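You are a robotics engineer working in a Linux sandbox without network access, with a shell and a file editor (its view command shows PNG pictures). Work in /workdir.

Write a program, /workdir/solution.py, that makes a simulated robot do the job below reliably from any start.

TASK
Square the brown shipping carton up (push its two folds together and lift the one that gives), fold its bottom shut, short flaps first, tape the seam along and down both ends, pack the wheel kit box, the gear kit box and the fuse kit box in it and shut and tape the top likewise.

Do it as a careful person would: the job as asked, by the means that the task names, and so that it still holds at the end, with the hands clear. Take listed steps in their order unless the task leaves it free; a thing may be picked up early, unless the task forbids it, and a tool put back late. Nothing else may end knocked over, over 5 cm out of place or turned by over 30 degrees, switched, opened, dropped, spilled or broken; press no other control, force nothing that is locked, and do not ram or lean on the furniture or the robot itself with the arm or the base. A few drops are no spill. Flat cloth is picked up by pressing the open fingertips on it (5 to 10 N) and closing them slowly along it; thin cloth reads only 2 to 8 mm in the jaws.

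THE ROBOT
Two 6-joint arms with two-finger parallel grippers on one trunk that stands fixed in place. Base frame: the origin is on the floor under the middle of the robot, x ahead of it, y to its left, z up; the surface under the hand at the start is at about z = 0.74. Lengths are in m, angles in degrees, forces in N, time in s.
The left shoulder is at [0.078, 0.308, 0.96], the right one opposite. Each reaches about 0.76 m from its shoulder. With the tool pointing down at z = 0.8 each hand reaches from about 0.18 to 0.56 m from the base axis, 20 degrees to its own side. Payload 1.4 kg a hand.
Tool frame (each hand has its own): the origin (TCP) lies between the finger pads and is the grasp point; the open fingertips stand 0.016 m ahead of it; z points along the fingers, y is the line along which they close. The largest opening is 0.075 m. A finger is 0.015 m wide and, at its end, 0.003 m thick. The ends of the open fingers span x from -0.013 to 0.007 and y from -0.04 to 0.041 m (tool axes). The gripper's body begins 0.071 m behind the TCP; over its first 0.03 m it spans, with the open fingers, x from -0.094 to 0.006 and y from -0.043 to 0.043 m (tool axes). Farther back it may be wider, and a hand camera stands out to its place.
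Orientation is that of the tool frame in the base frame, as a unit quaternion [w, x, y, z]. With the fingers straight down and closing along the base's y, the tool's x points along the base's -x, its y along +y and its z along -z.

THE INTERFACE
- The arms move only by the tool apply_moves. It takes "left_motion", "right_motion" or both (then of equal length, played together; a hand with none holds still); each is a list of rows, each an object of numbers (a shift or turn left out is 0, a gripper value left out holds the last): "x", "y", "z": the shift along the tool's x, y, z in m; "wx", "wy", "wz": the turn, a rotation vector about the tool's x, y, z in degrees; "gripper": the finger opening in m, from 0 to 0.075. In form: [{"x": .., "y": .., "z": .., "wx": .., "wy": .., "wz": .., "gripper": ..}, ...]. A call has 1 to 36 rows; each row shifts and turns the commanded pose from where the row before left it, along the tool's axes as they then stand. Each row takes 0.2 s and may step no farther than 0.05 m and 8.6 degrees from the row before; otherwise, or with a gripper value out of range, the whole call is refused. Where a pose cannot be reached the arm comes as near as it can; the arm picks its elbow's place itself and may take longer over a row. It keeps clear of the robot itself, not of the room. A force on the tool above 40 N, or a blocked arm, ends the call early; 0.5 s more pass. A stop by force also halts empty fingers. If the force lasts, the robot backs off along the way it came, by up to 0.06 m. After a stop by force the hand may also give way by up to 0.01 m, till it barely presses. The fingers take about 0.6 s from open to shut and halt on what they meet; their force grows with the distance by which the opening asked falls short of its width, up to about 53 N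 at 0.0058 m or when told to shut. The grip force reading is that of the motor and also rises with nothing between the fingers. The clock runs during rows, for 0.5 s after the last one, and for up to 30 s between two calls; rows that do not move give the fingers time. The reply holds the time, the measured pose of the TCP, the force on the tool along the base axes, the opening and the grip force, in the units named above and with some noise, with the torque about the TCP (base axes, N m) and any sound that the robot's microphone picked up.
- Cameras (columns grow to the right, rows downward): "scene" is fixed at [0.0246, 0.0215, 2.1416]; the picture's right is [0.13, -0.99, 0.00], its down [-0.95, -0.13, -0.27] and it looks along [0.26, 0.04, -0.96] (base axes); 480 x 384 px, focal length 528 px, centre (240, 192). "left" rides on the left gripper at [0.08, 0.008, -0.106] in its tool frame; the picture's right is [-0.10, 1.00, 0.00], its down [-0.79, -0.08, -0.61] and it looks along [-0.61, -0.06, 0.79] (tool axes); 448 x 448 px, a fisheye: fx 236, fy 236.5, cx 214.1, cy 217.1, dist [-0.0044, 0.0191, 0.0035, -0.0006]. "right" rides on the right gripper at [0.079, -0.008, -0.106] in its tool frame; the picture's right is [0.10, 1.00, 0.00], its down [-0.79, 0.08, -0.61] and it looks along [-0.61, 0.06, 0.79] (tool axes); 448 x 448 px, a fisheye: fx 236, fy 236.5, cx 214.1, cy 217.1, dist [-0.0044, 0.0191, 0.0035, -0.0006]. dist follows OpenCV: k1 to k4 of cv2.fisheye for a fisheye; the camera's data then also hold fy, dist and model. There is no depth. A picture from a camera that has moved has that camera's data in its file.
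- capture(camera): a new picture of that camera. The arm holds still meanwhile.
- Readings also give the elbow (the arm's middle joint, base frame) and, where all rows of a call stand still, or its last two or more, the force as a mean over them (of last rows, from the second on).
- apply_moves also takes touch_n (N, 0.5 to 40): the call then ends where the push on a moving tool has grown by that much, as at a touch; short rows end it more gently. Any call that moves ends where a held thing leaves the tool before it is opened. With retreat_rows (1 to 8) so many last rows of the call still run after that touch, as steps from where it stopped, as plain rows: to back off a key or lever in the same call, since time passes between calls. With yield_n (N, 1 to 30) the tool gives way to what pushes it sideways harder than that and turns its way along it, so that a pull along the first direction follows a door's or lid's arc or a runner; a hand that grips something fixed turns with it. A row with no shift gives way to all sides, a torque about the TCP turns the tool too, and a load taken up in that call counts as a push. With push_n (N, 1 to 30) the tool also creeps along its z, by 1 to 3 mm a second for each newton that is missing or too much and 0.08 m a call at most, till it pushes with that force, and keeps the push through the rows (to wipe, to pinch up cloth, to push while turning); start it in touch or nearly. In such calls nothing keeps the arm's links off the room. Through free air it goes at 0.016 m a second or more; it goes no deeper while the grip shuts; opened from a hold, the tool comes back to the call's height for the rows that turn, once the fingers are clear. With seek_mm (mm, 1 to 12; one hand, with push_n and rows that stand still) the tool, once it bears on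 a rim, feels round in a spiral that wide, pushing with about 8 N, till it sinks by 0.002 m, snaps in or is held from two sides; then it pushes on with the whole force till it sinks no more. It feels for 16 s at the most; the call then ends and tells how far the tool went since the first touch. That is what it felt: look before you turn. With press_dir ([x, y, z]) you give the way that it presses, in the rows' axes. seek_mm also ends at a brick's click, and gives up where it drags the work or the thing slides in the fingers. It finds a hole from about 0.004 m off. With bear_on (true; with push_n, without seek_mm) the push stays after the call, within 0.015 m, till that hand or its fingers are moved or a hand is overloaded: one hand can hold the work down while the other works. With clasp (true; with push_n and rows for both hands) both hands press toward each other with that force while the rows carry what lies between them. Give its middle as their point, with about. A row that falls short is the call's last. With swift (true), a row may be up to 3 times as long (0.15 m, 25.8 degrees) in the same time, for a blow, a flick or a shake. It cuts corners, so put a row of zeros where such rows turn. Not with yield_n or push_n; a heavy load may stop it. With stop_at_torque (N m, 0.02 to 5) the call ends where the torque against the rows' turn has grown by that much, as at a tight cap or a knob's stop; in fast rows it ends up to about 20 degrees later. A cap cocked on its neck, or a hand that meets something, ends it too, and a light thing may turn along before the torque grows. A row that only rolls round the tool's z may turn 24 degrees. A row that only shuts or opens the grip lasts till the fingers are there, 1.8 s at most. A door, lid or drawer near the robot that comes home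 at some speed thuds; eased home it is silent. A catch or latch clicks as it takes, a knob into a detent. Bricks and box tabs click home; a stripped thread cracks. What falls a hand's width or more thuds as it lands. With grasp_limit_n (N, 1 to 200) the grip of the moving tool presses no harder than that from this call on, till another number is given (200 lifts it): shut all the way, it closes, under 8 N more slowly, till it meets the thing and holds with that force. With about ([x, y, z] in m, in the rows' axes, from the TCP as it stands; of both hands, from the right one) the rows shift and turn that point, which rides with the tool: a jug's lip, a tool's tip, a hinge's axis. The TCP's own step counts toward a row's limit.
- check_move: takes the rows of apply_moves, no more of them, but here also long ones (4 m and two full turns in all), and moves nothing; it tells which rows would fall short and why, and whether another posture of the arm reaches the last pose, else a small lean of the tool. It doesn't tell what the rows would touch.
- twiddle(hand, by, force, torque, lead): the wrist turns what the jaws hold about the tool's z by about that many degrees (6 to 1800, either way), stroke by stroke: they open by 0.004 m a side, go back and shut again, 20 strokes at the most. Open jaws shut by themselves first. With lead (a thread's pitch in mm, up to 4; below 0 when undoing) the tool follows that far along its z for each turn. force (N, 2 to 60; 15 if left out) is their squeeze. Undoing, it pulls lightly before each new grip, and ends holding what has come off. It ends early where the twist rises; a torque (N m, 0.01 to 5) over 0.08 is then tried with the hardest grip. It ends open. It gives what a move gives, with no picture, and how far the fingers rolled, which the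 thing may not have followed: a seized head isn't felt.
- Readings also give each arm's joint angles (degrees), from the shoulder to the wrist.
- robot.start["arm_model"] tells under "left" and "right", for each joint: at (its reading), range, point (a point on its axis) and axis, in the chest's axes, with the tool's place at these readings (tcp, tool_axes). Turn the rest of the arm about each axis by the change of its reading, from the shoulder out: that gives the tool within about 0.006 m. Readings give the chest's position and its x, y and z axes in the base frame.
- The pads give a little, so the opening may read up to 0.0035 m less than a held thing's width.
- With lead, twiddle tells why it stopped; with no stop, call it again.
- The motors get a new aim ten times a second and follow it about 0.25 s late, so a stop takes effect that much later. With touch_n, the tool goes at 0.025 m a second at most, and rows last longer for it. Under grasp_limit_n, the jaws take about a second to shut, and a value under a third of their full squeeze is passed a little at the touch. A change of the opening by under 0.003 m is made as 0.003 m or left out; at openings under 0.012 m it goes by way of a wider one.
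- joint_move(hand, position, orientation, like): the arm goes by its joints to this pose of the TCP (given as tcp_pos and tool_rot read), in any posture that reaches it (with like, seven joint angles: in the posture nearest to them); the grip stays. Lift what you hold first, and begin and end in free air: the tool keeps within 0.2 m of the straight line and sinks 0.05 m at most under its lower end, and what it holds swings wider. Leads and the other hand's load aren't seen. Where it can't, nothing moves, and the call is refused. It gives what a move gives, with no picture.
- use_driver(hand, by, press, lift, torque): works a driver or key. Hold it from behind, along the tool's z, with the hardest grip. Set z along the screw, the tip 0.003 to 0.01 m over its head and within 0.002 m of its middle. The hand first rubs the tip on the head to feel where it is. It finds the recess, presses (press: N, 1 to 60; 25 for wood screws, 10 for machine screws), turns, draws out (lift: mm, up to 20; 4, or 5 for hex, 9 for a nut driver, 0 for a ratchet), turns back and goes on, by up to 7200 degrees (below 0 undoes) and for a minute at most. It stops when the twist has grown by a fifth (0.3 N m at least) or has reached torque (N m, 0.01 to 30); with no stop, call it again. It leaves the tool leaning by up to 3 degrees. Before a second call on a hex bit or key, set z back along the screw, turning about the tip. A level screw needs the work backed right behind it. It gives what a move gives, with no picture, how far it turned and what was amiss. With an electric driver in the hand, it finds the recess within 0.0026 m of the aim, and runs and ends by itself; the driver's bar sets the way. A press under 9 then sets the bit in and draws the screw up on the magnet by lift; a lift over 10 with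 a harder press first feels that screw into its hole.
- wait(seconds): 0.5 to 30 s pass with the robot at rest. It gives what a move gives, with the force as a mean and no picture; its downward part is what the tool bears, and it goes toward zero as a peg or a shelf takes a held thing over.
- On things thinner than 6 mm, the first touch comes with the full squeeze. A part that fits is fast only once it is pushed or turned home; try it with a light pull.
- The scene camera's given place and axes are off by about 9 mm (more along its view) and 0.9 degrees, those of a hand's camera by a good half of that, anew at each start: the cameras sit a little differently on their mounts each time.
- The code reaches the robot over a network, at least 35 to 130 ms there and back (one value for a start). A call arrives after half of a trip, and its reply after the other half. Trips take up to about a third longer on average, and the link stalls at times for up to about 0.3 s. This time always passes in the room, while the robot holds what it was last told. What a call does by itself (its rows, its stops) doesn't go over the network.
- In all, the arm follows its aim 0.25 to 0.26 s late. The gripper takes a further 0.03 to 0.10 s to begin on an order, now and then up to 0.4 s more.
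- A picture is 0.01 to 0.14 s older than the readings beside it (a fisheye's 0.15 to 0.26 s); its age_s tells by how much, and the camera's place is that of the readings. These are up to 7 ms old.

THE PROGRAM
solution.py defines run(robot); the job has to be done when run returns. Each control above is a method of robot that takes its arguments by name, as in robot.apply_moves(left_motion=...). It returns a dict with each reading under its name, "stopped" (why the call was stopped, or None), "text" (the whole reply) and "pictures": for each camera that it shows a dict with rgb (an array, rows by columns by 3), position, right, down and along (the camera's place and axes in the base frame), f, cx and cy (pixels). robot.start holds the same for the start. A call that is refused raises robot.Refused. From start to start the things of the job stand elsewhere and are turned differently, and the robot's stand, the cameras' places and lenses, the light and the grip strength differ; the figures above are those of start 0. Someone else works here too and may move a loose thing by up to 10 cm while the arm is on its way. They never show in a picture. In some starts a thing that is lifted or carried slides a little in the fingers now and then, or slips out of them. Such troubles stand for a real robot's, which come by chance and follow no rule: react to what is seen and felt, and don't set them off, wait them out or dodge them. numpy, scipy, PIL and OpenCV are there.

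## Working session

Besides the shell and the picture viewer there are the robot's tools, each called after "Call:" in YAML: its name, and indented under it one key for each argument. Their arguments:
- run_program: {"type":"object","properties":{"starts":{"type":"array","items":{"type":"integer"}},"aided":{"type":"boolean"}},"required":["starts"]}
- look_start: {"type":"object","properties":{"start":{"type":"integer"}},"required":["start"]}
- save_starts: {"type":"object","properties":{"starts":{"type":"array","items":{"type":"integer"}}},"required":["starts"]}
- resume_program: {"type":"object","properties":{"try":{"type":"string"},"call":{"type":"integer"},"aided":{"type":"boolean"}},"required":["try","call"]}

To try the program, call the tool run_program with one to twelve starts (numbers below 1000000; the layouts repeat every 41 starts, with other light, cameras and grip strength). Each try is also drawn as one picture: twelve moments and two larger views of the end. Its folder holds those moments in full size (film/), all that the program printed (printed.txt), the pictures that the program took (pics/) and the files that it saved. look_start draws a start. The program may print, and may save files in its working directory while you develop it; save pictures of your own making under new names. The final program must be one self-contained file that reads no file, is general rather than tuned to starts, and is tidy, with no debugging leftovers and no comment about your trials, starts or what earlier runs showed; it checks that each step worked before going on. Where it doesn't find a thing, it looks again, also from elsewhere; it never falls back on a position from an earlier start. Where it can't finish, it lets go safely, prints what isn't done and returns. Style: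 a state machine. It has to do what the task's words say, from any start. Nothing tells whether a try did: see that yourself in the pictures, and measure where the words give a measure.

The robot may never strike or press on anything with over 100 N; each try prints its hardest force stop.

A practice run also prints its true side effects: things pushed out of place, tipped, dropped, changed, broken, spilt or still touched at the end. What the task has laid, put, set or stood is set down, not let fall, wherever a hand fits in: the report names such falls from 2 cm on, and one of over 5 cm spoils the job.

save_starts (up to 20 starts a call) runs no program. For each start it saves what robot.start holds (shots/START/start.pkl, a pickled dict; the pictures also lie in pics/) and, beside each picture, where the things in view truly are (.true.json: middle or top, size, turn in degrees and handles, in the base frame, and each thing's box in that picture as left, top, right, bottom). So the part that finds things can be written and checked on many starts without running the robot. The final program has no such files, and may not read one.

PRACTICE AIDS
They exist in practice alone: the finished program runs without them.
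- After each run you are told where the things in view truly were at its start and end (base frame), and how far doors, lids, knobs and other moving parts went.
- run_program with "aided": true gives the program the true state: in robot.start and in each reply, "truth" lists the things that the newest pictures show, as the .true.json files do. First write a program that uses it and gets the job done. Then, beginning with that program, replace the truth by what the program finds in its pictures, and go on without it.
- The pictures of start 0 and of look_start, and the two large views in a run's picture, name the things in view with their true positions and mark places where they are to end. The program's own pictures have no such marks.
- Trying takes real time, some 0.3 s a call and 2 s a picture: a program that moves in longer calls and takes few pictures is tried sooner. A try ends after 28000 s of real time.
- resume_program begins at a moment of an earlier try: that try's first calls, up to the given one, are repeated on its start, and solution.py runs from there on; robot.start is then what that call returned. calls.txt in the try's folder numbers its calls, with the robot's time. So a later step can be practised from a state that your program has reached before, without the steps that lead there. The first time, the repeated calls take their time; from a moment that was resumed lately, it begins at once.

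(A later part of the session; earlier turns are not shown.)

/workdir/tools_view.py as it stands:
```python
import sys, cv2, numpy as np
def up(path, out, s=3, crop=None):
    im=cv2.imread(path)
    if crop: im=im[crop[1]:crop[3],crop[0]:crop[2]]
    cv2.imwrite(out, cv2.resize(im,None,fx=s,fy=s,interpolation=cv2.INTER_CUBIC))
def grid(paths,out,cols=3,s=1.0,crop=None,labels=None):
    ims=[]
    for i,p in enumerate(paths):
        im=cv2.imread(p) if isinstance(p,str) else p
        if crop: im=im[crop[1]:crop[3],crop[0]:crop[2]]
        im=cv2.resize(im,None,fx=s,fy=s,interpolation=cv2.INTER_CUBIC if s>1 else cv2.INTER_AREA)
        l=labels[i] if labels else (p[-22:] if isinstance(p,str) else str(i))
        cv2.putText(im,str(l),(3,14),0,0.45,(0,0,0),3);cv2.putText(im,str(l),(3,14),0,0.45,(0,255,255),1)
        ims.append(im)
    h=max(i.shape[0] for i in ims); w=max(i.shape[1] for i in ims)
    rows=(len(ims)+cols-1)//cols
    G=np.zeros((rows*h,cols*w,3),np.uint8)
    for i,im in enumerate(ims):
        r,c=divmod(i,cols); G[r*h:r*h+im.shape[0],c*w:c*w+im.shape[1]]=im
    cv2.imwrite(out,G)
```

```bash
cd /workdir; cat > t_table.py <<'EOF'
import json,pickle,glob,numpy as np
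names=set()
for s in list(range(44))+[82,83]:
    T={}
    for c in ['scene','right','left']:
        for t in json.load(open(f'shots/{s}/pics/000_{c}.true.json'))['things']:
            T[t['name']]=t; names.add(t['name'])
    st=pickle.load(open(f'shots/{s}/start.pkl','rb'))
    def g(n,k='centre'):
        t=T.get(n)
        return '-' if t is None else '%s y%s'%(t[k],t.get('yaw'))
    print(s,'C',g('brown shipping carton'),T.get('brown shipping carton',{}).get('size'),'| W',g('wheel kit box'),'G',g('gear kit box'),'F',g('fuse kit box'))
    print('    L',st['left_tcp_pos'],'R',st['right_tcp_pos'],'chest',st['chest position'], 'cam',st['pictures']['scene']['position'],st['pictures']['scene']['f'], [ (n,T[n].get('centre'),T[n].get('yaw')) for n in T if 'tape' in n or 'sheet' in n or 'disp' in n])
print(sorted(names))
EOF
python3 t_table.py
```

```text
0 C [0.444, -0.206, 0.742] y-105.0 [0.22, 0.101, 0.004] | W [0.425, 0.135, 0.765] y-90.0 G [0.517, 0.135, 0.768] y-90.0 F [0.337, 0.135, 0.762] y-90.0
    L [0.2852, 0.4229, 0.9962] R [0.3061, -0.3035, 0.9945] chest [0.0001, -0.0002, 0.9601] cam [0.0246 0.0215 2.1416] 527.5 []
1 C [0.371, -0.18, 0.742] y-62.0 [0.22, 0.101, 0.004] | W [0.425, 0.185, 0.765] y-90.0 G [0.517, 0.185, 0.768] y-90.0 F [0.337, 0.185, 0.762] y-90.0
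    L [0.2821, 0.4328, 0.9886] R [0.3055, -0.2968, 0.9886] chest [0.0, 0.0001, 0.9598] cam [0.1441 0.0501 1.8124] 412.9 []
2 C [0.503, -0.281, 0.742] y-78.0 [0.22, 0.101, 0.004] | W [0.525, 0.085, 0.765] y-90.0 G [0.617, 0.085, 0.768] y-90.0 F [0.437, 0.085, 0.762] y-90.0
    L [0.2998, 0.3971, 0.951] R [0.3184, -0.2353, 0.9513] chest [-0.0, -0.0001, 0.9599] cam [ 0.2611 -0.2899  1.8217] 527.5 []
3 C [0.446, -0.193, 0.742] y-76.0 [0.22, 0.101, 0.004] | W [0.475, 0.185, 0.765] y-90.0 G [0.567, 0.185, 0.768] y-90.0 F [0.387, 0.185, 0.762] y-90.0
    L [0.2811, 0.4352, 0.987] R [0.3248, -0.2245, 0.9515] chest [-0.0001, -0.0, 0.9603] cam [0.2382 0.1605 1.8068] 368.9 []
4 C [0.508, -0.215, 0.742] y-91.0 [0.22, 0.101, 0.004] | W [0.475, 0.135, 0.765] y-90.0 G [0.567, 0.135, 0.768] y-90.0 F [0.387, 0.135, 0.762] y-90.0
    L [0.3579, 0.4729, 0.9518] R [0.2917, -0.1619, 1.0095] chest [0.0001, 0.0001, 0.9602] cam [ 0.0846 -0.3245  2.1289] 527.5 []
5 C [0.512, -0.101, 0.742] y-81.0 [0.22, 0.101, 0.004] | W [0.475, 0.235, 0.765] y-90.0 G [0.567, 0.235, 0.768] y-90.0 F [0.387, 0.235, 0.762] y-90.0
    L [0.3135, 0.533, 0.951] R [0.3171, -0.097, 0.9529] chest [0.0001, 0.0, 0.96] cam [0.1807 0.264  1.7842] 527.5 []
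6 C [0.35, -0.13, 0.742] y-76.0 [0.22, 0.101, 0.004] | W [0.375, 0.235, 0.765] y-90.0 G [0.467, 0.235, 0.768] y-90.0 F [0.287, 0.235, 0.762] y-90.0
    L [0.3447, 0.1915, 0.9524] R [0.3059, -0.1315, 0.9526] chest [-0.0, 0.0, 0.96] cam [-0.1092 -0.2601  2.036 ] 527.5 []
7 C [0.381, -0.137, 0.742] y-95.0 [0.22, 0.101, 0.004] | W [0.425, 0.235, 0.765] y-90.0 G [0.517, 0.235, 0.768] y-90.0 F [0.337, 0.235, 0.762] y-90.0
    L [0.3153, 0.1061, 0.9528] R [0.3077, -0.124, 0.9528] chest [0.0001, -0.0, 0.96] cam [0.1452 0.1593 1.7247] 483.5 []
8 C [0.517, -0.105, 0.742] y-82.0 [0.22, 0.101, 0.004] | W [0.525, 0.235, 0.765] y-90.0 G [0.617, 0.235, 0.768] y-90.0 F [0.437, 0.235, 0.762] y-90.0
    L [0.256, 0.4712, 0.9876] R [0.3208, -0.0922, 0.9525] chest [0.0, -0.0001, 0.9602] cam [0.2737 0.2827 1.7686] 527.5 []
9 C [0.402, -0.155, 0.742] y-96.0 [0.22, 0.101, 0.004] | W [0.425, 0.185, 0.765] y-90.0 G [0.517, 0.185, 0.768] y-90.0 F [0.337, 0.185, 0.762] y-90.0
    L [0.339, 0.5039, 0.9531] R [0.397, -0.2989, 0.9506] chest [0.0001, -0.0, 0.96] cam [0.041  0.0849 1.7982] 527.5 []
10 C [0.517, -0.09, 0.742] y-79.0 [0.22, 0.101, 0.004] | W [0.475, 0.285, 0.765] y-90.0 G [0.567, 0.285, 0.768] y-90.0 F [0.387, 0.285, 0.762] y-90.0
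    L [0.2483, 0.4815, 0.9725] R [0.2601, -0.075, 0.9857] chest [0.0001, 0.0002, 0.9598] cam [0.2205 0.2667 1.7789] 527.5 []
11 C [0.438, -0.206, 0.742] y-85.0 [0.22, 0.101, 0.004] | W [0.475, 0.135, 0.765] y-90.0 G [0.567, 0.135, 0.768] y-90.0 F [0.387, 0.135, 0.762] y-90.0
    L [0.2856, 0.4221, 0.9738] R [0.317, -0.2339, 0.9516] chest [0.0, -0.0001, 0.96] cam [0.183  0.1167 1.8034] 451.5 []
12 C [0.4, -0.076, 0.742] y-100.0 [0.22, 0.101, 0.004] | W [0.425, 0.285, 0.765] y-90.0 G [0.517, 0.285, 0.768] y-90.0 F [0.337, 0.285, 0.762] y-90.0
    L [0.2369, 0.4917, 0.9822] R [0.3132, -0.1092, 0.9526] chest [-0.0, 0.0001, 0.96] cam [-0.3063 -0.9316  2.0412] 527.5 []
13 C [0.521, -0.167, 0.742] y-91.0 [0.22, 0.101, 0.004] | W [0.525, 0.185, 0.765] y-90.0 G [0.617, 0.185, 0.768] y-90.0 F [0.437, 0.185, 0.762] y-90.0
    L [0.3392, 0.5041, 0.9524] R [0.3481, -0.1841, 0.9519] chest [-0.0, -0.0001, 0.96] cam [0.2267 0.1856 1.8149] 471.6 []
14 C [0.462, -0.256, 0.742] y-98.0 [0.22, 0.101, 0.004] | W [0.475, 0.085, 0.765] y-90.0 G [0.567, 0.085, 0.768] y-90.0 F [0.387, 0.085, 0.762] y-90.0
    L [0.3773, 0.4436, 0.9523] R [0.3119, -0.2446, 0.9512] chest [0.0001, 0.0, 0.9601] cam [0.1221 0.1424 1.8084] 431.3 []
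15 C [0.525, -0.11, 0.742] y-90.0 [0.22, 0.101, 0.004] | W [0.525, 0.235, 0.765] y-90.0 G [0.617, 0.235, 0.768] y-90.0 F [0.437, 0.235, 0.762] y-90.0
    L [0.2576, 0.4695, 1.0029] R [0.2593, -0.0787, 0.9848] chest [-0.0001, 0.0003, 0.9598] cam [0.2871 0.0426 1.8142] 527.5 []
16 C [0.396, -0.136, 0.742] y-106.0 [0.22, 0.101, 0.004] | W [0.425, 0.235, 0.765] y-90.0 G [0.517, 0.235, 0.768] y-90.0 F [0.337, 0.235, 0.762] y-90.0
    L [0.3125, 0.1104, 0.9536] R [0.3081, -0.1266, 0.9762] chest [0.0002, 0.0, 0.9601] cam [0.0369 0.6847 1.183 ] 471.2 []
17 C [0.485, -0.179, 0.742] y-81.0 [0.22, 0.101, 0.004] | W [0.475, 0.185, 0.765] y-90.0 G [0.567, 0.185, 0.768] y-90.0 F [0.387, 0.185, 0.762] y-90.0
    L [0.2792, 0.443, 0.9916] R [0.3407, -0.1984, 0.9526] chest [0.0001, 0.0001, 0.9603] cam [0.1424 0.1484 1.7764] 454.2 []
18 C [0.523, -0.147, 0.742] y-87.0 [0.22, 0.101, 0.004] | W [0.525, 0.185, 0.765] y-90.0 G [0.617, 0.185, 0.768] y-90.0 F [0.437, 0.185, 0.762] y-90.0
    L [0.337, 0.5137, 0.9526] R [0.3074, -0.133, 1.0087] chest [-0.0, 0.0002, 0.96] cam [-0.5101 -1.0245  1.7652] 527.5 []
19 C [0.541, -0.23, 0.742] y-100.0 [0.22, 0.101, 0.004] | W [0.575, 0.135, 0.765] y-90.0 G [0.667, 0.135, 0.768] y-90.0 F [0.487, 0.135, 0.762] y-90.0
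    L [0.2861, 0.4273, 0.9488] R [0.314, -0.2394, 1.0036] chest [0.0002, -0.0001, 0.9601] cam [0.2462 0.4532 1.6843] 527.5 []
20 C [0.486, -0.192, 0.742] y-89.0 [0.22, 0.101, 0.004] | W [0.475, 0.185, 0.765] y-90.0 G [0.567, 0.185, 0.768] y-90.0 F [0.387, 0.185, 0.762] y-90.0
    L [0.3483, 0.4937, 0.9517] R [0.33, -0.2165, 0.9518] chest [0.0002, -0.0, 0.9599] cam [0.0305 0.2711 2.1141] 527.5 []
21 C [0.473, -0.085, 0.742] y-76.0 [0.22, 0.101, 0.004] | W [0.475, 0.285, 0.765] y-90.0 G [0.567, 0.285, 0.768] y-90.0 F [0.387, 0.285, 0.762] y-90.0
    L [0.3416, 0.2011, 0.9791] R [0.311, -0.1211, 0.9516] chest [0.0001, 0.0, 0.9601] cam [-0.2102  1.1404  1.8231] 527.5 []
22 C [0.397, -0.137, 0.742] y-76.0 [0.22, 0.101, 0.004] | W [0.425, 0.235, 0.765] y-90.0 G [0.517, 0.235, 0.768] y-90.0 F [0.337, 0.235, 0.762] y-90.0
    L [0.3584, 0.1615, 0.9525] R [0.3067, -0.1286, 0.9519] chest [0.0, 0.0, 0.9599] cam [0.129  0.7174 1.1839] 527.5 []
23 C [0.435, -0.259, 0.742] y-73.0 [0.22, 0.101, 0.004] | W [0.475, 0.085, 0.765] y-90.0 G [0.567, 0.085, 0.768] y-90.0 F [0.387, 0.085, 0.762] y-90.0
    L [0.2999, 0.3952, 0.9478] R [0.2815, -0.2793, 0.9504] chest [-0.0001, 0.0001, 0.96] cam [0.0615 0.0981 1.7755] 527.5 []
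24 C [0.527, -0.215, 0.742] y-96.0 [0.22, 0.101, 0.004] | W [0.525, 0.135, 0.765] y-90.0 G [0.617, 0.135, 0.768] y-90.0 F [0.437, 0.135, 0.762] y-90.0
    L [0.3566, 0.4772, 0.9529] R [0.3192, -0.2321, 1.0179] chest [-0.0001, -0.0, 0.96] cam [0.2697 0.1379 1.8326] 463.2 []
25 C [0.421, -0.17, 0.742] y-84.0 [0.22, 0.101, 0.004] | W [0.475, 0.185, 0.765] y-90.0 G [0.567, 0.185, 0.768] y-90.0 F [0.387, 0.185, 0.762] y-90.0
    L [0.3442, 0.498, 0.9532] R [0.3471, -0.1853, 0.952] chest [-0.0001, 0.0, 0.9602] cam [0.1808 0.1825 1.8241] 457.1 []
26 C [0.49, -0.225, 0.742] y-76.0 [0.22, 0.101, 0.004] | W [0.475, 0.135, 0.765] y-90.0 G [0.567, 0.135, 0.768] y-90.0 F [0.387, 0.135, 0.762] y-90.0
    L [0.2905, 0.4184, 0.9763] R [0.324, -0.2688, 1.0117] chest [-0.0, 0.0002, 0.96] cam [0.2049 0.0839 1.8142] 527.5 []
27 C [0.396, -0.071, 0.742] y-87.0 [0.22, 0.101, 0.004] | W [0.425, 0.285, 0.765] y-90.0 G [0.517, 0.285, 0.768] y-90.0 F [0.337, 0.285, 0.762] y-90.0
    L [0.2344, 0.4905, 0.9729] R [0.2651, -0.0666, 0.9778] chest [0.0, 0.0, 0.9599] cam [0.1563 0.3009 1.7503] 527.5 []
28 C - None | W [0.475, 0.085, 0.765] y-90.0 G [0.567, 0.085, 0.768] y-90.0 F [0.387, 0.085, 0.762] y-90.0
    L [0.2999, 0.3978, 0.9488] R [0.3082, -0.251, 1.0115] chest [0.0, 0.0001, 0.96] cam [0.1089 0.1448 1.7274] 455.8 []
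29 C [0.471, -0.208, 0.742] y-94.0 [0.22, 0.101, 0.004] | W [0.475, 0.135, 0.765] y-90.0 G [0.567, 0.135, 0.768] y-90.0 F [0.387, 0.135, 0.762] y-90.0
    L [0.2871, 0.4264, 0.9493] R [0.3473, -0.2583, 0.9885] chest [0.0001, 0.0002, 0.96] cam [0.0446 0.4624 1.6139] 402.4 []
30 C [0.488, -0.156, 0.742] y-80.0 [0.22, 0.101, 0.004] | W [0.475, 0.185, 0.765] y-90.0 G [0.567, 0.185, 0.768] y-90.0 F [0.387, 0.185, 0.762] y-90.0
    L [0.2746, 0.4512, 0.9806] R [0.3056, -0.1317, 0.9526] chest [-0.0002, 0.0002, 0.9601] cam [ 0.2092 -0.2695  1.7555] 521.7 []
31 C [0.461, -0.184, 0.742] y-75.0 [0.22, 0.101, 0.004] | W [0.425, 0.185, 0.765] y-90.0 G [0.517, 0.185, 0.768] y-90.0 F [0.337, 0.185, 0.762] y-90.0
    L [0.3498, 0.4904, 0.955] R [0.3974, -0.3004, 0.9523] chest [0.0001, 0.0, 0.96] cam [0.0659 0.4957 1.6572] 527.5 []
32 C [0.425, -0.16, 0.742] y-90.0 [0.22, 0.101, 0.004] | W [0.425, 0.185, 0.765] y-90.0 G [0.517, 0.185, 0.768] y-90.0 F [0.337, 0.185, 0.762] y-90.0
    L [0.3417, 0.501, 0.9547] R [0.3973, -0.3002, 0.9522] chest [0.0001, 0.0, 0.9602] cam [0.1307 0.0611 1.8203] 419.7 []
33 C [0.488, -0.14, 0.742] y-70.0 [0.22, 0.101, 0.004] | W [0.525, 0.235, 0.765] y-90.0 G [0.617, 0.235, 0.768] y-90.0 F [0.437, 0.235, 0.762] y-90.0
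    L [0.2651, 0.4613, 0.99] R [0.2998, -0.145, 0.9842] chest [0.0001, 0.0001, 0.9599] cam [0.1869 0.2584 1.7614] 523.3 []
34 C [0.484, -0.206, 0.742] y-67.0 [0.22, 0.101, 0.004] | W [0.525, 0.135, 0.765] y-90.0 G [0.617, 0.135, 0.768] y-90.0 F [0.437, 0.135, 0.762] y-90.0
    L [0.2888, 0.4255, 1.0131] R [0.2899, -0.1656, 0.9811] chest [-0.0001, 0.0, 0.9602] cam [ 0.2449 -0.2337  1.8031] 527.5 []
35 C [0.377, -0.128, 0.742] y-81.0 [0.22, 0.101, 0.004] | W [0.425, 0.235, 0.765] y-90.0 G [0.517, 0.235, 0.768] y-90.0 F [0.337, 0.235, 0.762] y-90.0
    L [0.3542, 0.1771, 0.9526] R [0.3191, -0.0963, 0.952] chest [-0.0001, -0.0001, 0.96] cam [0.0369 0.1353 2.0639] 527.5 []
36 C [0.454, -0.232, 0.742] y-84.0 [0.22, 0.101, 0.004] | W [0.475, 0.135, 0.765] y-90.0 G [0.567, 0.135, 0.768] y-90.0 F [0.387, 0.135, 0.762] y-90.0
    L [0.2896, 0.4158, 0.9494] R [0.3132, -0.2402, 1.0012] chest [-0.0001, -0.0002, 0.9599] cam [0.0766 0.1768 2.132 ] 527.5 []
37 C [0.517, -0.184, 0.742] y-99.0 [0.22, 0.101, 0.004] | W [0.475, 0.185, 0.765] y-90.0 G [0.567, 0.185, 0.768] y-90.0 F [0.387, 0.185, 0.762] y-90.0
    L [0.2775, 0.4458, 0.9485] R [0.3031, -0.1378, 1.0093] chest [-0.0, 0.0, 0.9601] cam [0.149  0.5161 1.6217] 371.0 []
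38 C [0.493, -0.099, 0.742] y-86.0 [0.22, 0.101, 0.004] | W [0.475, 0.235, 0.765] y-90.0 G [0.567, 0.235, 0.768] y-90.0 F [0.387, 0.235, 0.762] y-90.0
    L [0.3544, 0.1751, 0.9524] R [0.3207, -0.0912, 0.9525] chest [-0.0002, 0.0001, 0.96] cam [0.1232 0.9243 1.5196] 527.5 []
39 C [0.375, -0.06, 0.742] y-90.0 [0.22, 0.101, 0.004] | W [0.375, 0.285, 0.765] y-90.0 G [0.467, 0.285, 0.768] y-90.0 F [0.287, 0.285, 0.762] y-90.0
    L [0.3288, 0.2178, 0.9515] R [0.3193, -0.0874, 0.9529] chest [-0.0, 0.0002, 0.96] cam [0.1789 0.3075 1.676 ] 477.8 []
40 C [0.375, -0.06, 0.742] y-90.0 [0.22, 0.101, 0.004] | W [0.375, 0.285, 0.765] y-90.0 G [0.467, 0.285, 0.768] y-90.0 F [0.287, 0.285, 0.762] y-90.0
    L [0.3645, 0.259, 0.9523] R [0.3218, -0.0859, 0.9529] chest [-0.0001, -0.0001, 0.9599] cam [ 0.0749 -0.0019  1.7086] 478.6 []
41 C [0.444, -0.206, 0.742] y-105.0 [0.22, 0.101, 0.004] | W [0.425, 0.135, 0.765] y-90.0 G [0.517, 0.135, 0.768] y-90.0 F [0.337, 0.135, 0.762] y-90.0
    L [0.3582, 0.4727, 0.954] R [0.3972, -0.3051, 0.9514] chest [0.0003, -0.0002, 0.96] cam [0.1229 0.0696 1.8278] 412.6 []
42 C [0.371, -0.18, 0.742] y-62.0 [0.22, 0.101, 0.004] | W [0.425, 0.185, 0.765] y-90.0 G [0.517, 0.185, 0.768] y-90.0 F [0.337, 0.185, 0.762] y-90.0
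    L [0.2823, 0.4348, 0.9499] R [0.397, -0.3005, 0.9506] chest [-0.0001, -0.0001, 0.96] cam [0.1335 0.0952 1.8062] 440.4 []
43 C [0.503, -0.281, 0.742] y-78.0 [0.22, 0.101, 0.004] | W [0.525, 0.085, 0.765] y-90.0 G [0.617, 0.085, 0.768] y-90.0 F [0.437, 0.085, 0.762] y-90.0
    L [0.3015, 0.3985, 0.9503] R [0.2934, -0.2666, 0.9891] chest [-0.0, 0.0, 0.9599] cam [0.1375 0.5429 1.5582] 381.8 []
82 C [0.444, -0.206, 0.742] y-105.0 [0.22, 0.101, 0.004] | W [0.425, 0.135, 0.765] y-90.0 G [0.517, 0.135, 0.768] y-90.0 F [0.337, 0.135, 0.762] y-90.0
    L [0.3579, 0.4719, 0.9541] R [0.3974, -0.3009, 0.9516] chest [0.0001, -0.0001, 0.96] cam [0.0501 0.072  1.8037] 527.5 []
83 C [0.371, -0.18, 0.742] y-62.0 [0.22, 0.101, 0.004] | W [0.425, 0.185, 0.765] y-90.0 G [0.517, 0.185, 0.768] y-90.0 F [0.337, 0.185, 0.762] y-90.0
    L [0.2669, 0.0519, 1.0074] R [0.306, -0.3014, 1.0018] chest [-0.0001, 0.0, 0.9599] cam [-0.0021  0.189   2.0363] 527.5 [('red tape gun', [0.501, -0.535, 0.769], 10.0)]
['battery lead', 'brown shipping carton', 'brown shipping carton back bottom flap', 'brown shipping carton back top flap', 'brown shipping carton back wall', 'brown shipping carton front bottom flap', 'brown shipping carton front top flap', 'brown shipping carton inside', 'brown shipping carton left bottom flap', 'brown shipping carton left top flap', 'brown shipping carton left wall', 'brown shipping carton right bottom flap', 'brown shipping carton right top flap', 'brown shipping carton right wall', 'fuse kit box', 'gear kit box', 'heat gun switch', 'oak board', 'order board', 'red tape gun', 'sanding block', 'wax tin', 'wheel kit box']
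```

```bash
cd /workdir; python3 -c "
from tools_view import *
grid(['shots/%d/pics/000_scene.png'%i for i in range(13,41)],'v/c.png',6,0.66,labels=list(range(13,41)))
up('shots/4/pics/000_scene.png','v/a.png',6,(330,200,480,384))
"
```

```text
(no output)
```

View /workdir/v/c.png

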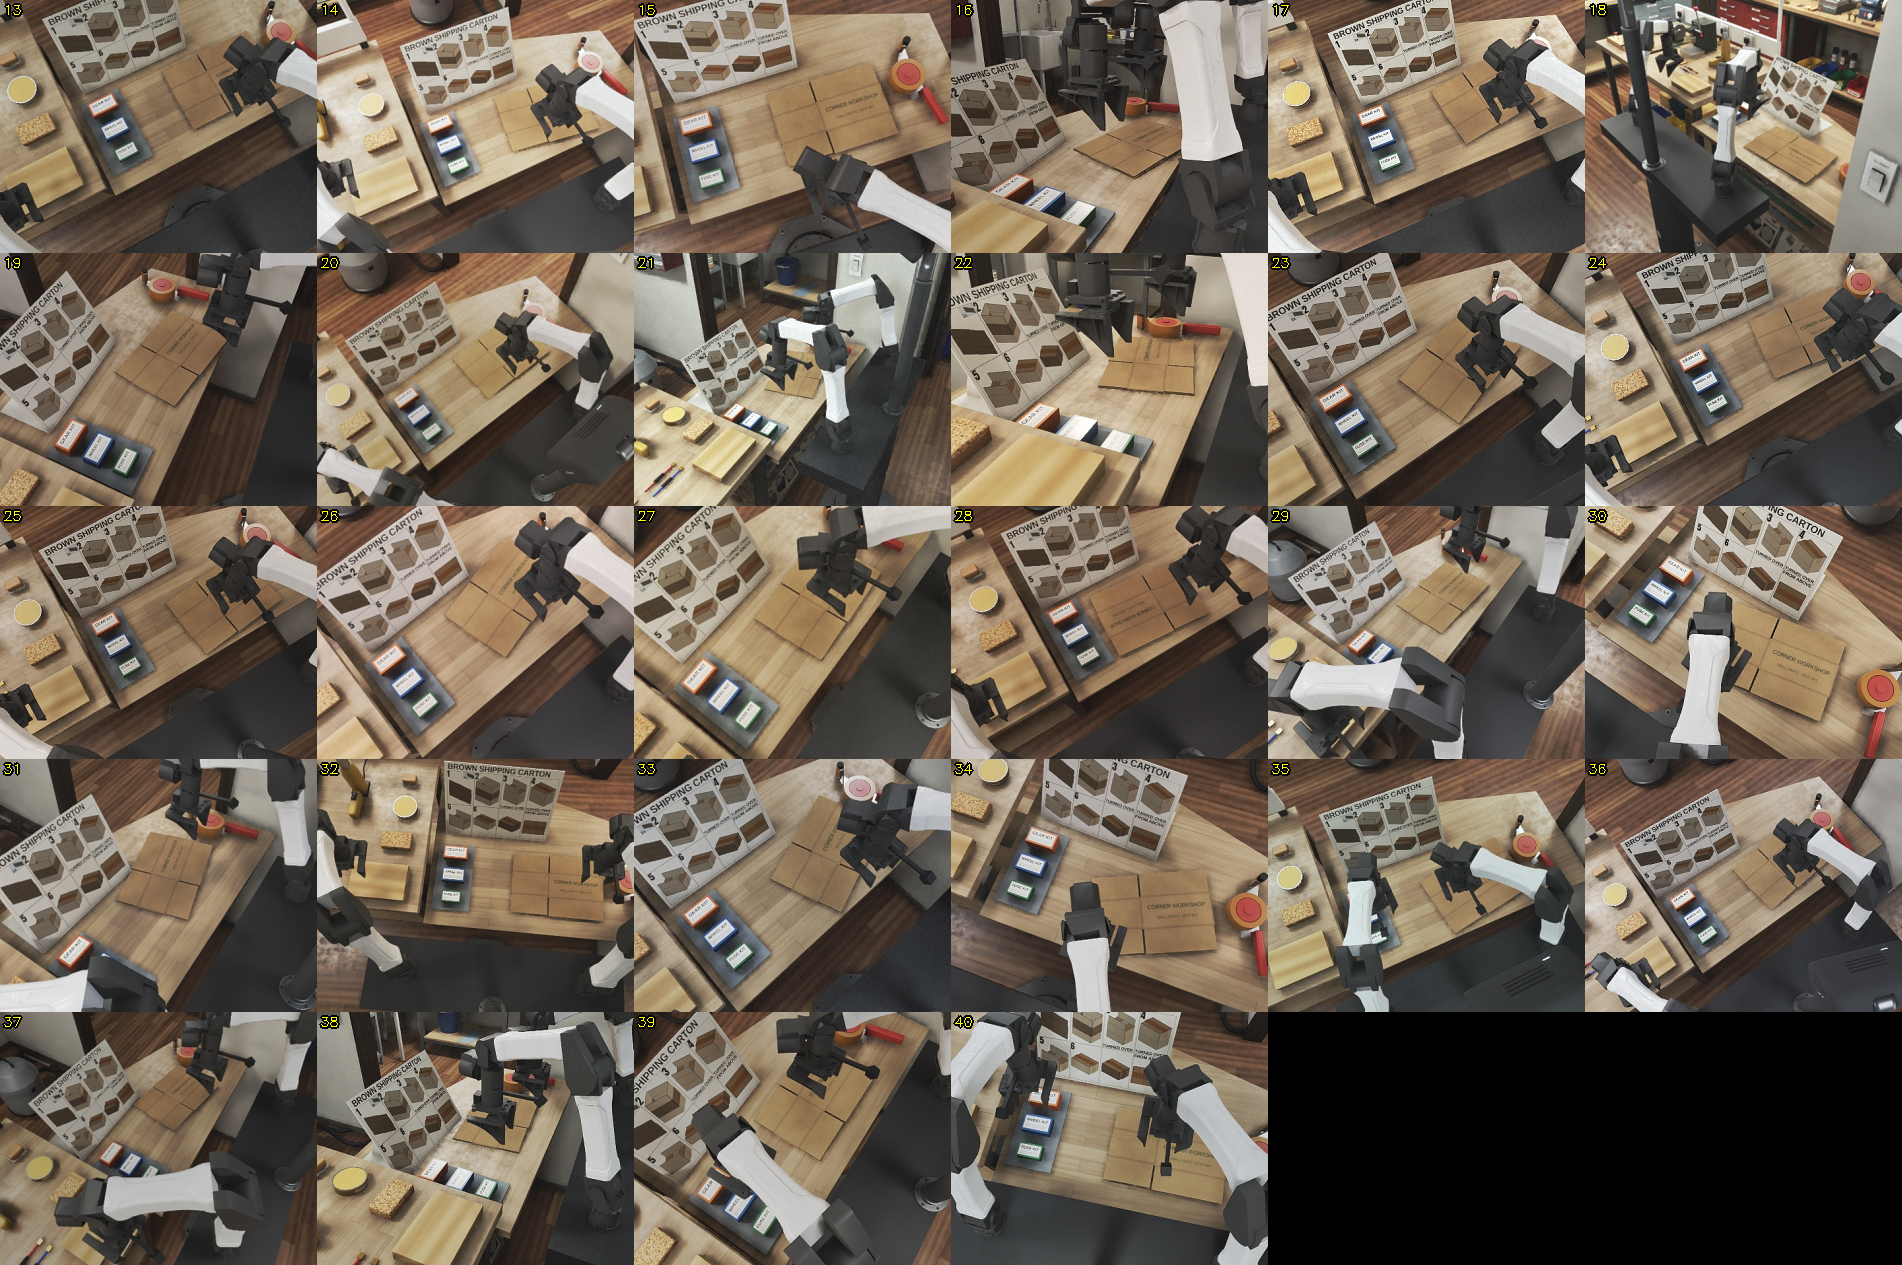

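```bash
cd /workdir; python3 - <<'EOF'
import json
for s in [28,83]:
    T={}
    for c in ['scene','right','left']:
        for t in json.load(open(f'shots/{s}/pics/000_{c}.true.json'))['things']:
            T[t['name']]=t
    print(s)
    for n,t in T.items():
        if 'carton' in n or 'tape' in n or 'order' in n:
            t.pop('box',None); print('  ',t)
for s in range(44):
    for c in ['scene','right','left']:
        for t in json.load(open(f'shots/{s}/pics/000_{c}.true.json'))['things']:
            if 'order' in t['name'] or 'tape' in t['name']: print(s,c,t)
EOF
```

```text
28
   {'name': 'brown shipping carton inside', 'top': [0.487, -0.28, 0.818], 'size': [0.208, 0.138], 'yaw': 85.0}
   {'name': 'brown shipping carton left top flap', 'centre': [0.355, -0.304, 0.748], 'handles': [[0.325, -0.302, 0.748]], 'moves': 'turns', 'axis': [-0.08, -1.0, -0.03], 'pivot': [0.393, -0.308, 0.748], 'now': 0.0, 'shut_open': [90.0, 0.0]}
   {'name': 'brown shipping carton front top flap', 'centre': [0.354, -0.269, 0.742], 'handles': [[0.324, -0.267, 0.742]], 'moves': 'turns', 'axis': [0.08, 1.0, 0.0], 'pivot': [0.392, -0.272, 0.742], 'now': 0.0, 'shut_open': [90.0, 0.0]}
   {'name': 'brown shipping carton back top flap', 'centre': [0.366, -0.12, 0.751], 'handles': [[0.336, -0.117, 0.751]], 'moves': 'turns', 'axis': [-0.08, -1.0, 0.0], 'pivot': [0.404, -0.123, 0.751], 'now': 0.0, 'shut_open': [90.0, 0.0]}
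   {'name': 'brown shipping carton left wall', 'centre': [0.439, -0.311, 0.748], 'moves': 'turns', 'axis': [1.0, -0.08, 0.0], 'pivot': [0.445, -0.237, 0.749], 'now': 2.0, 'shut_open': [90.0, 0.0]}
   {'name': 'brown shipping carton right top flap', 'centre': [0.373, -0.085, 0.744], 'handles': [[0.343, -0.083, 0.744]], 'moves': 'turns', 'axis': [0.08, 1.0, 0.03], 'pivot': [0.411, -0.088, 0.744], 'now': -0.0, 'shut_open': [90.0, 0.0]}
   {'name': 'brown shipping carton back wall', 'centre': [0.454, -0.127, 0.751], 'moves': 'turns', 'axis': [1.0, -0.08, 0.0], 'pivot': [0.463, -0.017, 0.749], 'now': 178.0, 'shut_open': [90.0, 0.0]}
   {'name': 'brown shipping carton right wall', 'centre': [0.457, -0.092, 0.744], 'moves': 'turns', 'axis': [1.0, -0.08, 0.0], 'pivot': [0.451, -0.167, 0.743], 'now': 2.0, 'shut_open': [90.0, 0.0]}
   {'name': 'brown shipping carton left bottom flap', 'centre': [0.524, -0.318, 0.748], 'handles': [[0.555, -0.297, 0.749]], 'moves': 'turns', 'axis': [0.08, 1.0, 0.03], 'pivot': [0.486, -0.315, 0.748], 'now': 0.0, 'shut_open': [90.0, 0.0]}
83
   {'name': 'brown shipping carton', 'centre': [0.371, -0.18, 0.742], 'size': [0.22, 0.101, 0.004], 'yaw': -62.0, 'tilt': 0, 'foot_top_z': [0.74, 0.743]}
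   {'name': 'brown shipping carton inside', 'top': [0.332, -0.201, 0.818], 'size': [0.208, 0.138], 'yaw': -62.0}
   {'name': 'brown shipping carton back bottom flap', 'centre': [0.363, -0.354, 0.751], 'handles': [[0.354, -0.4, 0.751]], 'moves': 'turns', 'axis': [0.47, -0.88, 0.0], 'pivot': [0.397, -0.336, 0.751], 'now': 0.0, 'shut_open': [90.0, 0.0]}
   {'name': 'brown shipping carton front bottom flap', 'centre': [0.293, -0.222, 0.742], 'handles': [[0.25, -0.205, 0.742]], 'moves': 'turns', 'axis': [-0.47, 0.88, 0.0], 'pivot': [0.326, -0.204, 0.742], 'now': 0.0, 'shut_open': [90.0, 0.0]}
   {'name': 'brown shipping carton left bottom flap', 'centre': [0.28, -0.189, 0.748], 'handles': [[0.265, -0.224, 0.749]], 'moves': 'turns', 'axis': [0.47, -0.88, 0.03], 'pivot': [0.313, -0.171, 0.748], 'now': 0.0, 'shut_open': [90.0, 0.0]}
   {'name': 'brown shipping carton back wall', 'centre': [0.442, -0.312, 0.751], 'moves': 'turns', 'axis': [-0.88, -0.47, 0.0], 'pivot': [0.493, -0.409, 0.749], 'now': 178.0, 'shut_open': [90.0, 0.0]}
   {'name': 'brown shipping carton left wall', 'centre': [0.355, -0.149, 0.748], 'moves': 'turns', 'axis': [-0.88, -0.47, 0.0], 'pivot': [0.39, -0.215, 0.749], 'now': 2.0, 'shut_open': [90.0, 0.0]}
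   {'name': 'order board', 'centre': [0.425, 0.185, 0.744], 'size': [0.15, 0.28, 0.008], 'yaw': -90.0, 'tilt': 0, 'foot_top_z': [0.74, 0.748]}
   {'name': 'brown shipping carton back top flap', 'centre': [0.52, -0.271, 0.751], 'handles': [[0.546, -0.257, 0.751]], 'moves': 'turns', 'axis': [-0.47, 0.88, 0.0], 'pivot': [0.486, -0.289, 0.751], 'now': 0.0, 'shut_open': [90.0, 0.0]}
   {'name': 'brown shipping carton front top flap', 'centre': [0.449, -0.138, 0.742], 'handles': [[0.476, -0.124, 0.742]], 'moves': 'turns', 'axis': [0.47, -0.88, 0.0], 'pivot': [0.416, -0.156, 0.742], 'now': 0.0, 'shut_open': [90.0, 0.0]}
   {'name': 'brown shipping carton left top flap', 'centre': [0.429, -0.109, 0.748], 'handles': [[0.456, -0.095, 0.748]], 'moves': 'turns', 'axis': [-0.47, 0.88, -0.03], 'pivot': [0.396, -0.127, 0.748], 'now': 0.0, 'shut_open': [90.0, 0.0]}
   {'name': 'red tape gun', 'centre': [0.501, -0.535, 0.769], 'size': [0.307, 0.125, 0.058], 'yaw': 10.0, 'tilt': 0, 'foot_top_z': [0.74, 0.798], 'handles': [[0.412, -0.568, 0.769]]}
6 scene {'name': 'order board', 'centre': [0.375, 0.235, 0.744], 'size': [0.15, 0.28, 0.008], 'yaw': -90.0, 'tilt': 0, 'foot_top_z': [0.74, 0.748], 'box': [101, 122, 190, 212]}
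6 right {'name': 'order board', 'centre': [0.375, 0.235, 0.744], 'size': [0.15, 0.28, 0.008], 'yaw': -90.0, 'tilt': 0, 'foot_top_z': [0.74, 0.748], 'box': [319, 106, 445, 244]}
6 left {'name': 'order board', 'centre': [0.375, 0.235, 0.744], 'size': [0.15, 0.28, 0.008], 'yaw': -90.0, 'tilt': 0, 'foot_top_z': [0.74, 0.748], 'box': [189, 44, 327, 231]}
7 scene {'name': 'order board', 'centre': [0.425, 0.235, 0.744], 'size': [0.15, 0.28, 0.008], 'yaw': -90.0, 'tilt': 0, 'foot_top_z': [0.74, 0.748], 'box': [72, 195, 205, 341]}
7 right {'name': 'order board', 'centre': [0.425, 0.235, 0.744], 'size': [0.15, 0.28, 0.008], 'yaw': -90.0, 'tilt': 0, 'foot_top_z': [0.74, 0.748], 'box': [314, 124, 431, 252]}
7 left {'name': 'order board', 'centre': [0.425, 0.235, 0.744], 'size': [0.15, 0.28, 0.008], 'yaw': -90.0, 'tilt': 0, 'foot_top_z': [0.74, 0.748], 'box': [253, 79, 370, 247]}
10 scene {'name': 'order board', 'centre': [0.475, 0.285, 0.744], 'size': [0.15, 0.28, 0.008], 'yaw': -90.0, 'tilt': 0, 'foot_top_z': [0.74, 0.748], 'box': [69, 208, 219, 363]}
10 right {'name': 'order board', 'centre': [0.475, 0.285, 0.744], 'size': [0.15, 0.28, 0.008], 'yaw': -90.0, 'tilt': 0, 'foot_top_z': [0.74, 0.748], 'box': [316, 184, 399, 270]}
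10 left {'name': 'order board', 'centre': [0.475, 0.285, 0.744], 'size': [0.15, 0.28, 0.008], 'yaw': -90.0, 'tilt': 0, 'foot_top_z': [0.74, 0.748], 'box': [60, 176, 156, 281]}
16 scene {'name': 'order board', 'centre': [0.425, 0.235, 0.744], 'size': [0.15, 0.28, 0.008], 'yaw': -90.0, 'tilt': 0, 'foot_top_z': [0.74, 0.748], 'box': [105, 281, 249, 384]}
16 right {'name': 'order board', 'centre': [0.425, 0.235, 0.744], 'size': [0.15, 0.28, 0.008], 'yaw': -90.0, 'tilt': 0, 'foot_top_z': [0.74, 0.748], 'box': [323, 120, 436, 248]}
16 left {'name': 'order board', 'centre': [0.425, 0.235, 0.744], 'size': [0.15, 0.28, 0.008], 'yaw': -90.0, 'tilt': 0, 'foot_top_z': [0.74, 0.748], 'box': [230, 86, 340, 258]}
21 scene {'name': 'order board', 'centre': [0.475, 0.285, 0.744], 'size': [0.15, 0.28, 0.008], 'yaw': -90.0, 'tilt': 0, 'foot_top_z': [0.74, 0.748], 'box': [154, 235, 234, 298]}
21 right {'name': 'order board', 'centre': [0.475, 0.285, 0.744], 'size': [0.15, 0.28, 0.008], 'yaw': -90.0, 'tilt': 0, 'foot_top_z': [0.74, 0.748], 'box': [339, 163, 434, 263]}
21 left {'name': 'order board', 'centre': [0.475, 0.285, 0.744], 'size': [0.15, 0.28, 0.008], 'yaw': -90.0, 'tilt': 0, 'foot_top_z': [0.74, 0.748], 'box': [218, 98, 324, 243]}
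22 scene {'name': 'order board', 'centre': [0.425, 0.235, 0.744], 'size': [0.15, 0.28, 0.008], 'yaw': -90.0, 'tilt': 0, 'foot_top_z': [0.74, 0.748], 'box': [151, 245, 307, 319]}
22 right {'name': 'order board', 'centre': [0.425, 0.235, 0.744], 'size': [0.15, 0.28, 0.008], 'yaw': -90.0, 'tilt': 0, 'foot_top_z': [0.74, 0.748], 'box': [323, 137, 440, 265]}
22 left {'name': 'order board', 'centre': [0.425, 0.235, 0.744], 'size': [0.15, 0.28, 0.008], 'yaw': -90.0, 'tilt': 0, 'foot_top_z': [0.74, 0.748], 'box': [196, 60, 325, 245]}
35 scene {'name': 'order board', 'centre': [0.425, 0.235, 0.744], 'size': [0.15, 0.28, 0.008], 'yaw': -90.0, 'tilt': 0, 'foot_top_z': [0.74, 0.748], 'box': [109, 200, 202, 303]}
35 right {'name': 'order board', 'centre': [0.425, 0.235, 0.744], 'size': [0.15, 0.28, 0.008], 'yaw': -90.0, 'tilt': 0, 'foot_top_z': [0.74, 0.748], 'box': [311, 109, 435, 246]}
35 left {'name': 'order board', 'centre': [0.425, 0.235, 0.744], 'size': [0.15, 0.28, 0.008], 'yaw': -90.0, 'tilt': 0, 'foot_top_z': [0.74, 0.748], 'box': [189, 71, 316, 248]}
37 scene {'name': 'order board', 'centre': [0.475, 0.185, 0.744], 'size': [0.15, 0.28, 0.008], 'yaw': -90.0, 'tilt': 0, 'foot_top_z': [0.74, 0.748], 'box': [139, 193, 259, 251]}
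37 right {'name': 'order board', 'centre': [0.475, 0.185, 0.744], 'size': [0.15, 0.28, 0.008], 'yaw': -90.0, 'tilt': 0, 'foot_top_z': [0.74, 0.748], 'box': [313, 143, 403, 243]}
37 left {'name': 'order board', 'centre': [0.475, 0.185, 0.744], 'size': [0.15, 0.28, 0.008], 'yaw': -90.0, 'tilt': 0, 'foot_top_z': [0.74, 0.748], 'box': [34, 180, 98, 249]}
38 scene {'name': 'order board', 'centre': [0.475, 0.235, 0.744], 'size': [0.15, 0.28, 0.008], 'yaw': -90.0, 'tilt': 0, 'foot_top_z': [0.74, 0.748], 'box': [185, 232, 293, 290]}
38 right {'name': 'order board', 'centre': [0.475, 0.235, 0.744], 'size': [0.15, 0.28, 0.008], 'yaw': -90.0, 'tilt': 0, 'foot_top_z': [0.74, 0.748], 'box': [325, 159, 423, 267]}
38 left {'name': 'order board', 'centre': [0.475, 0.235, 0.744], 'size': [0.15, 0.28, 0.008], 'yaw': -90.0, 'tilt': 0, 'foot_top_z': [0.74, 0.748], 'box': [205, 99, 322, 259]}
39 scene {'name': 'order board', 'centre': [0.375, 0.285, 0.744], 'size': [0.15, 0.28, 0.008], 'yaw': -90.0, 'tilt': 0, 'foot_top_z': [0.74, 0.748], 'box': [82, 232, 226, 368]}
39 right {'name': 'order board', 'centre': [0.375, 0.285, 0.744], 'size': [0.15, 0.28, 0.008], 'yaw': -90.0, 'tilt': 0, 'foot_top_z': [0.74, 0.748], 'box': [334, 100, 462, 248]}
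39 left {'name': 'order board', 'centre': [0.375, 0.285, 0.744], 'size': [0.15, 0.28, 0.008], 'yaw': -90.0, 'tilt': 0, 'foot_top_z': [0.74, 0.748], 'box': [194, 31, 342, 220]}
40 scene {'name': 'order board', 'centre': [0.375, 0.285, 0.744], 'size': [0.15, 0.28, 0.008], 'yaw': -90.0, 'tilt': 0, 'foot_top_z': [0.74, 0.748], 'box': [80, 113, 183, 245]}
40 right {'name': 'order board', 'centre': [0.375, 0.285, 0.744], 'size': [0.15, 0.28, 0.008], 'yaw': -90.0, 'tilt': 0, 'foot_top_z': [0.74, 0.748], 'box': [342, 84, 472, 241]}
40 left {'name': 'order board', 'centre': [0.375, 0.285, 0.744], 'size': [0.15, 0.28, 0.008], 'yaw': -90.0, 'tilt': 0, 'foot_top_z': [0.74, 0.748], 'box': [176, 32, 317, 217]}
```

Call:
look_start:
  start: 4

```text
time: 0.0
left_tcp_pos: [0.3579, 0.4729, 0.9518]
left_tool_rot: [0.002, -0.005, 1.0, 0.008]
left_force: [-0.3, -0.3, -0.4]
left_ft_torque: [0.01, -0.03, -0.02]
left_grip_width: 0.075
left_grasp_force: 0.0
left_joint angles: [-26.6, 24.3, 0.0, 81.4, 73.7, 90.7, -26.0]
left_elbow: [0.175, 0.3579, 1.2011]
right_tcp_pos: [0.2917, -0.1619, 1.0095]
right_tool_rot: [0.001, -0.003, 1.0, 0.006]
right_force: [-0.1, 0.0, -0.2]
right_ft_torque: [0.0, 0.0, 0.0]
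right_grip_width: 0.075
right_grasp_force: 0.0
right_joint angles: [26.3, 7.9, 0.0, 89.3, 82.3, 89.4, 26.0]
right_elbow: [0.1102, -0.275, 1.2211]
chest position: [0.0001, 0.0001, 0.9602]
chest axes: [[1.0, -0.0004, 0.0], [0.0004, 1.0, 0.0], [0.0, 0.0, 1.0]]
pictures: runs/004_start4/pics/000_scene.png, runs/004_start4/pics/000_right.png, runs/004_start4/pics/000_left.png
```

```bash
cd /workdir; python3 -c "
from tools_view import *
up('shots/4/pics/000_scene.png','v/a.png',6,(330,200,480,384))
up('shots/8/pics/000_scene.png','v/b.png',4,(0,0,260,240))
"
```

```text
(no output)
```

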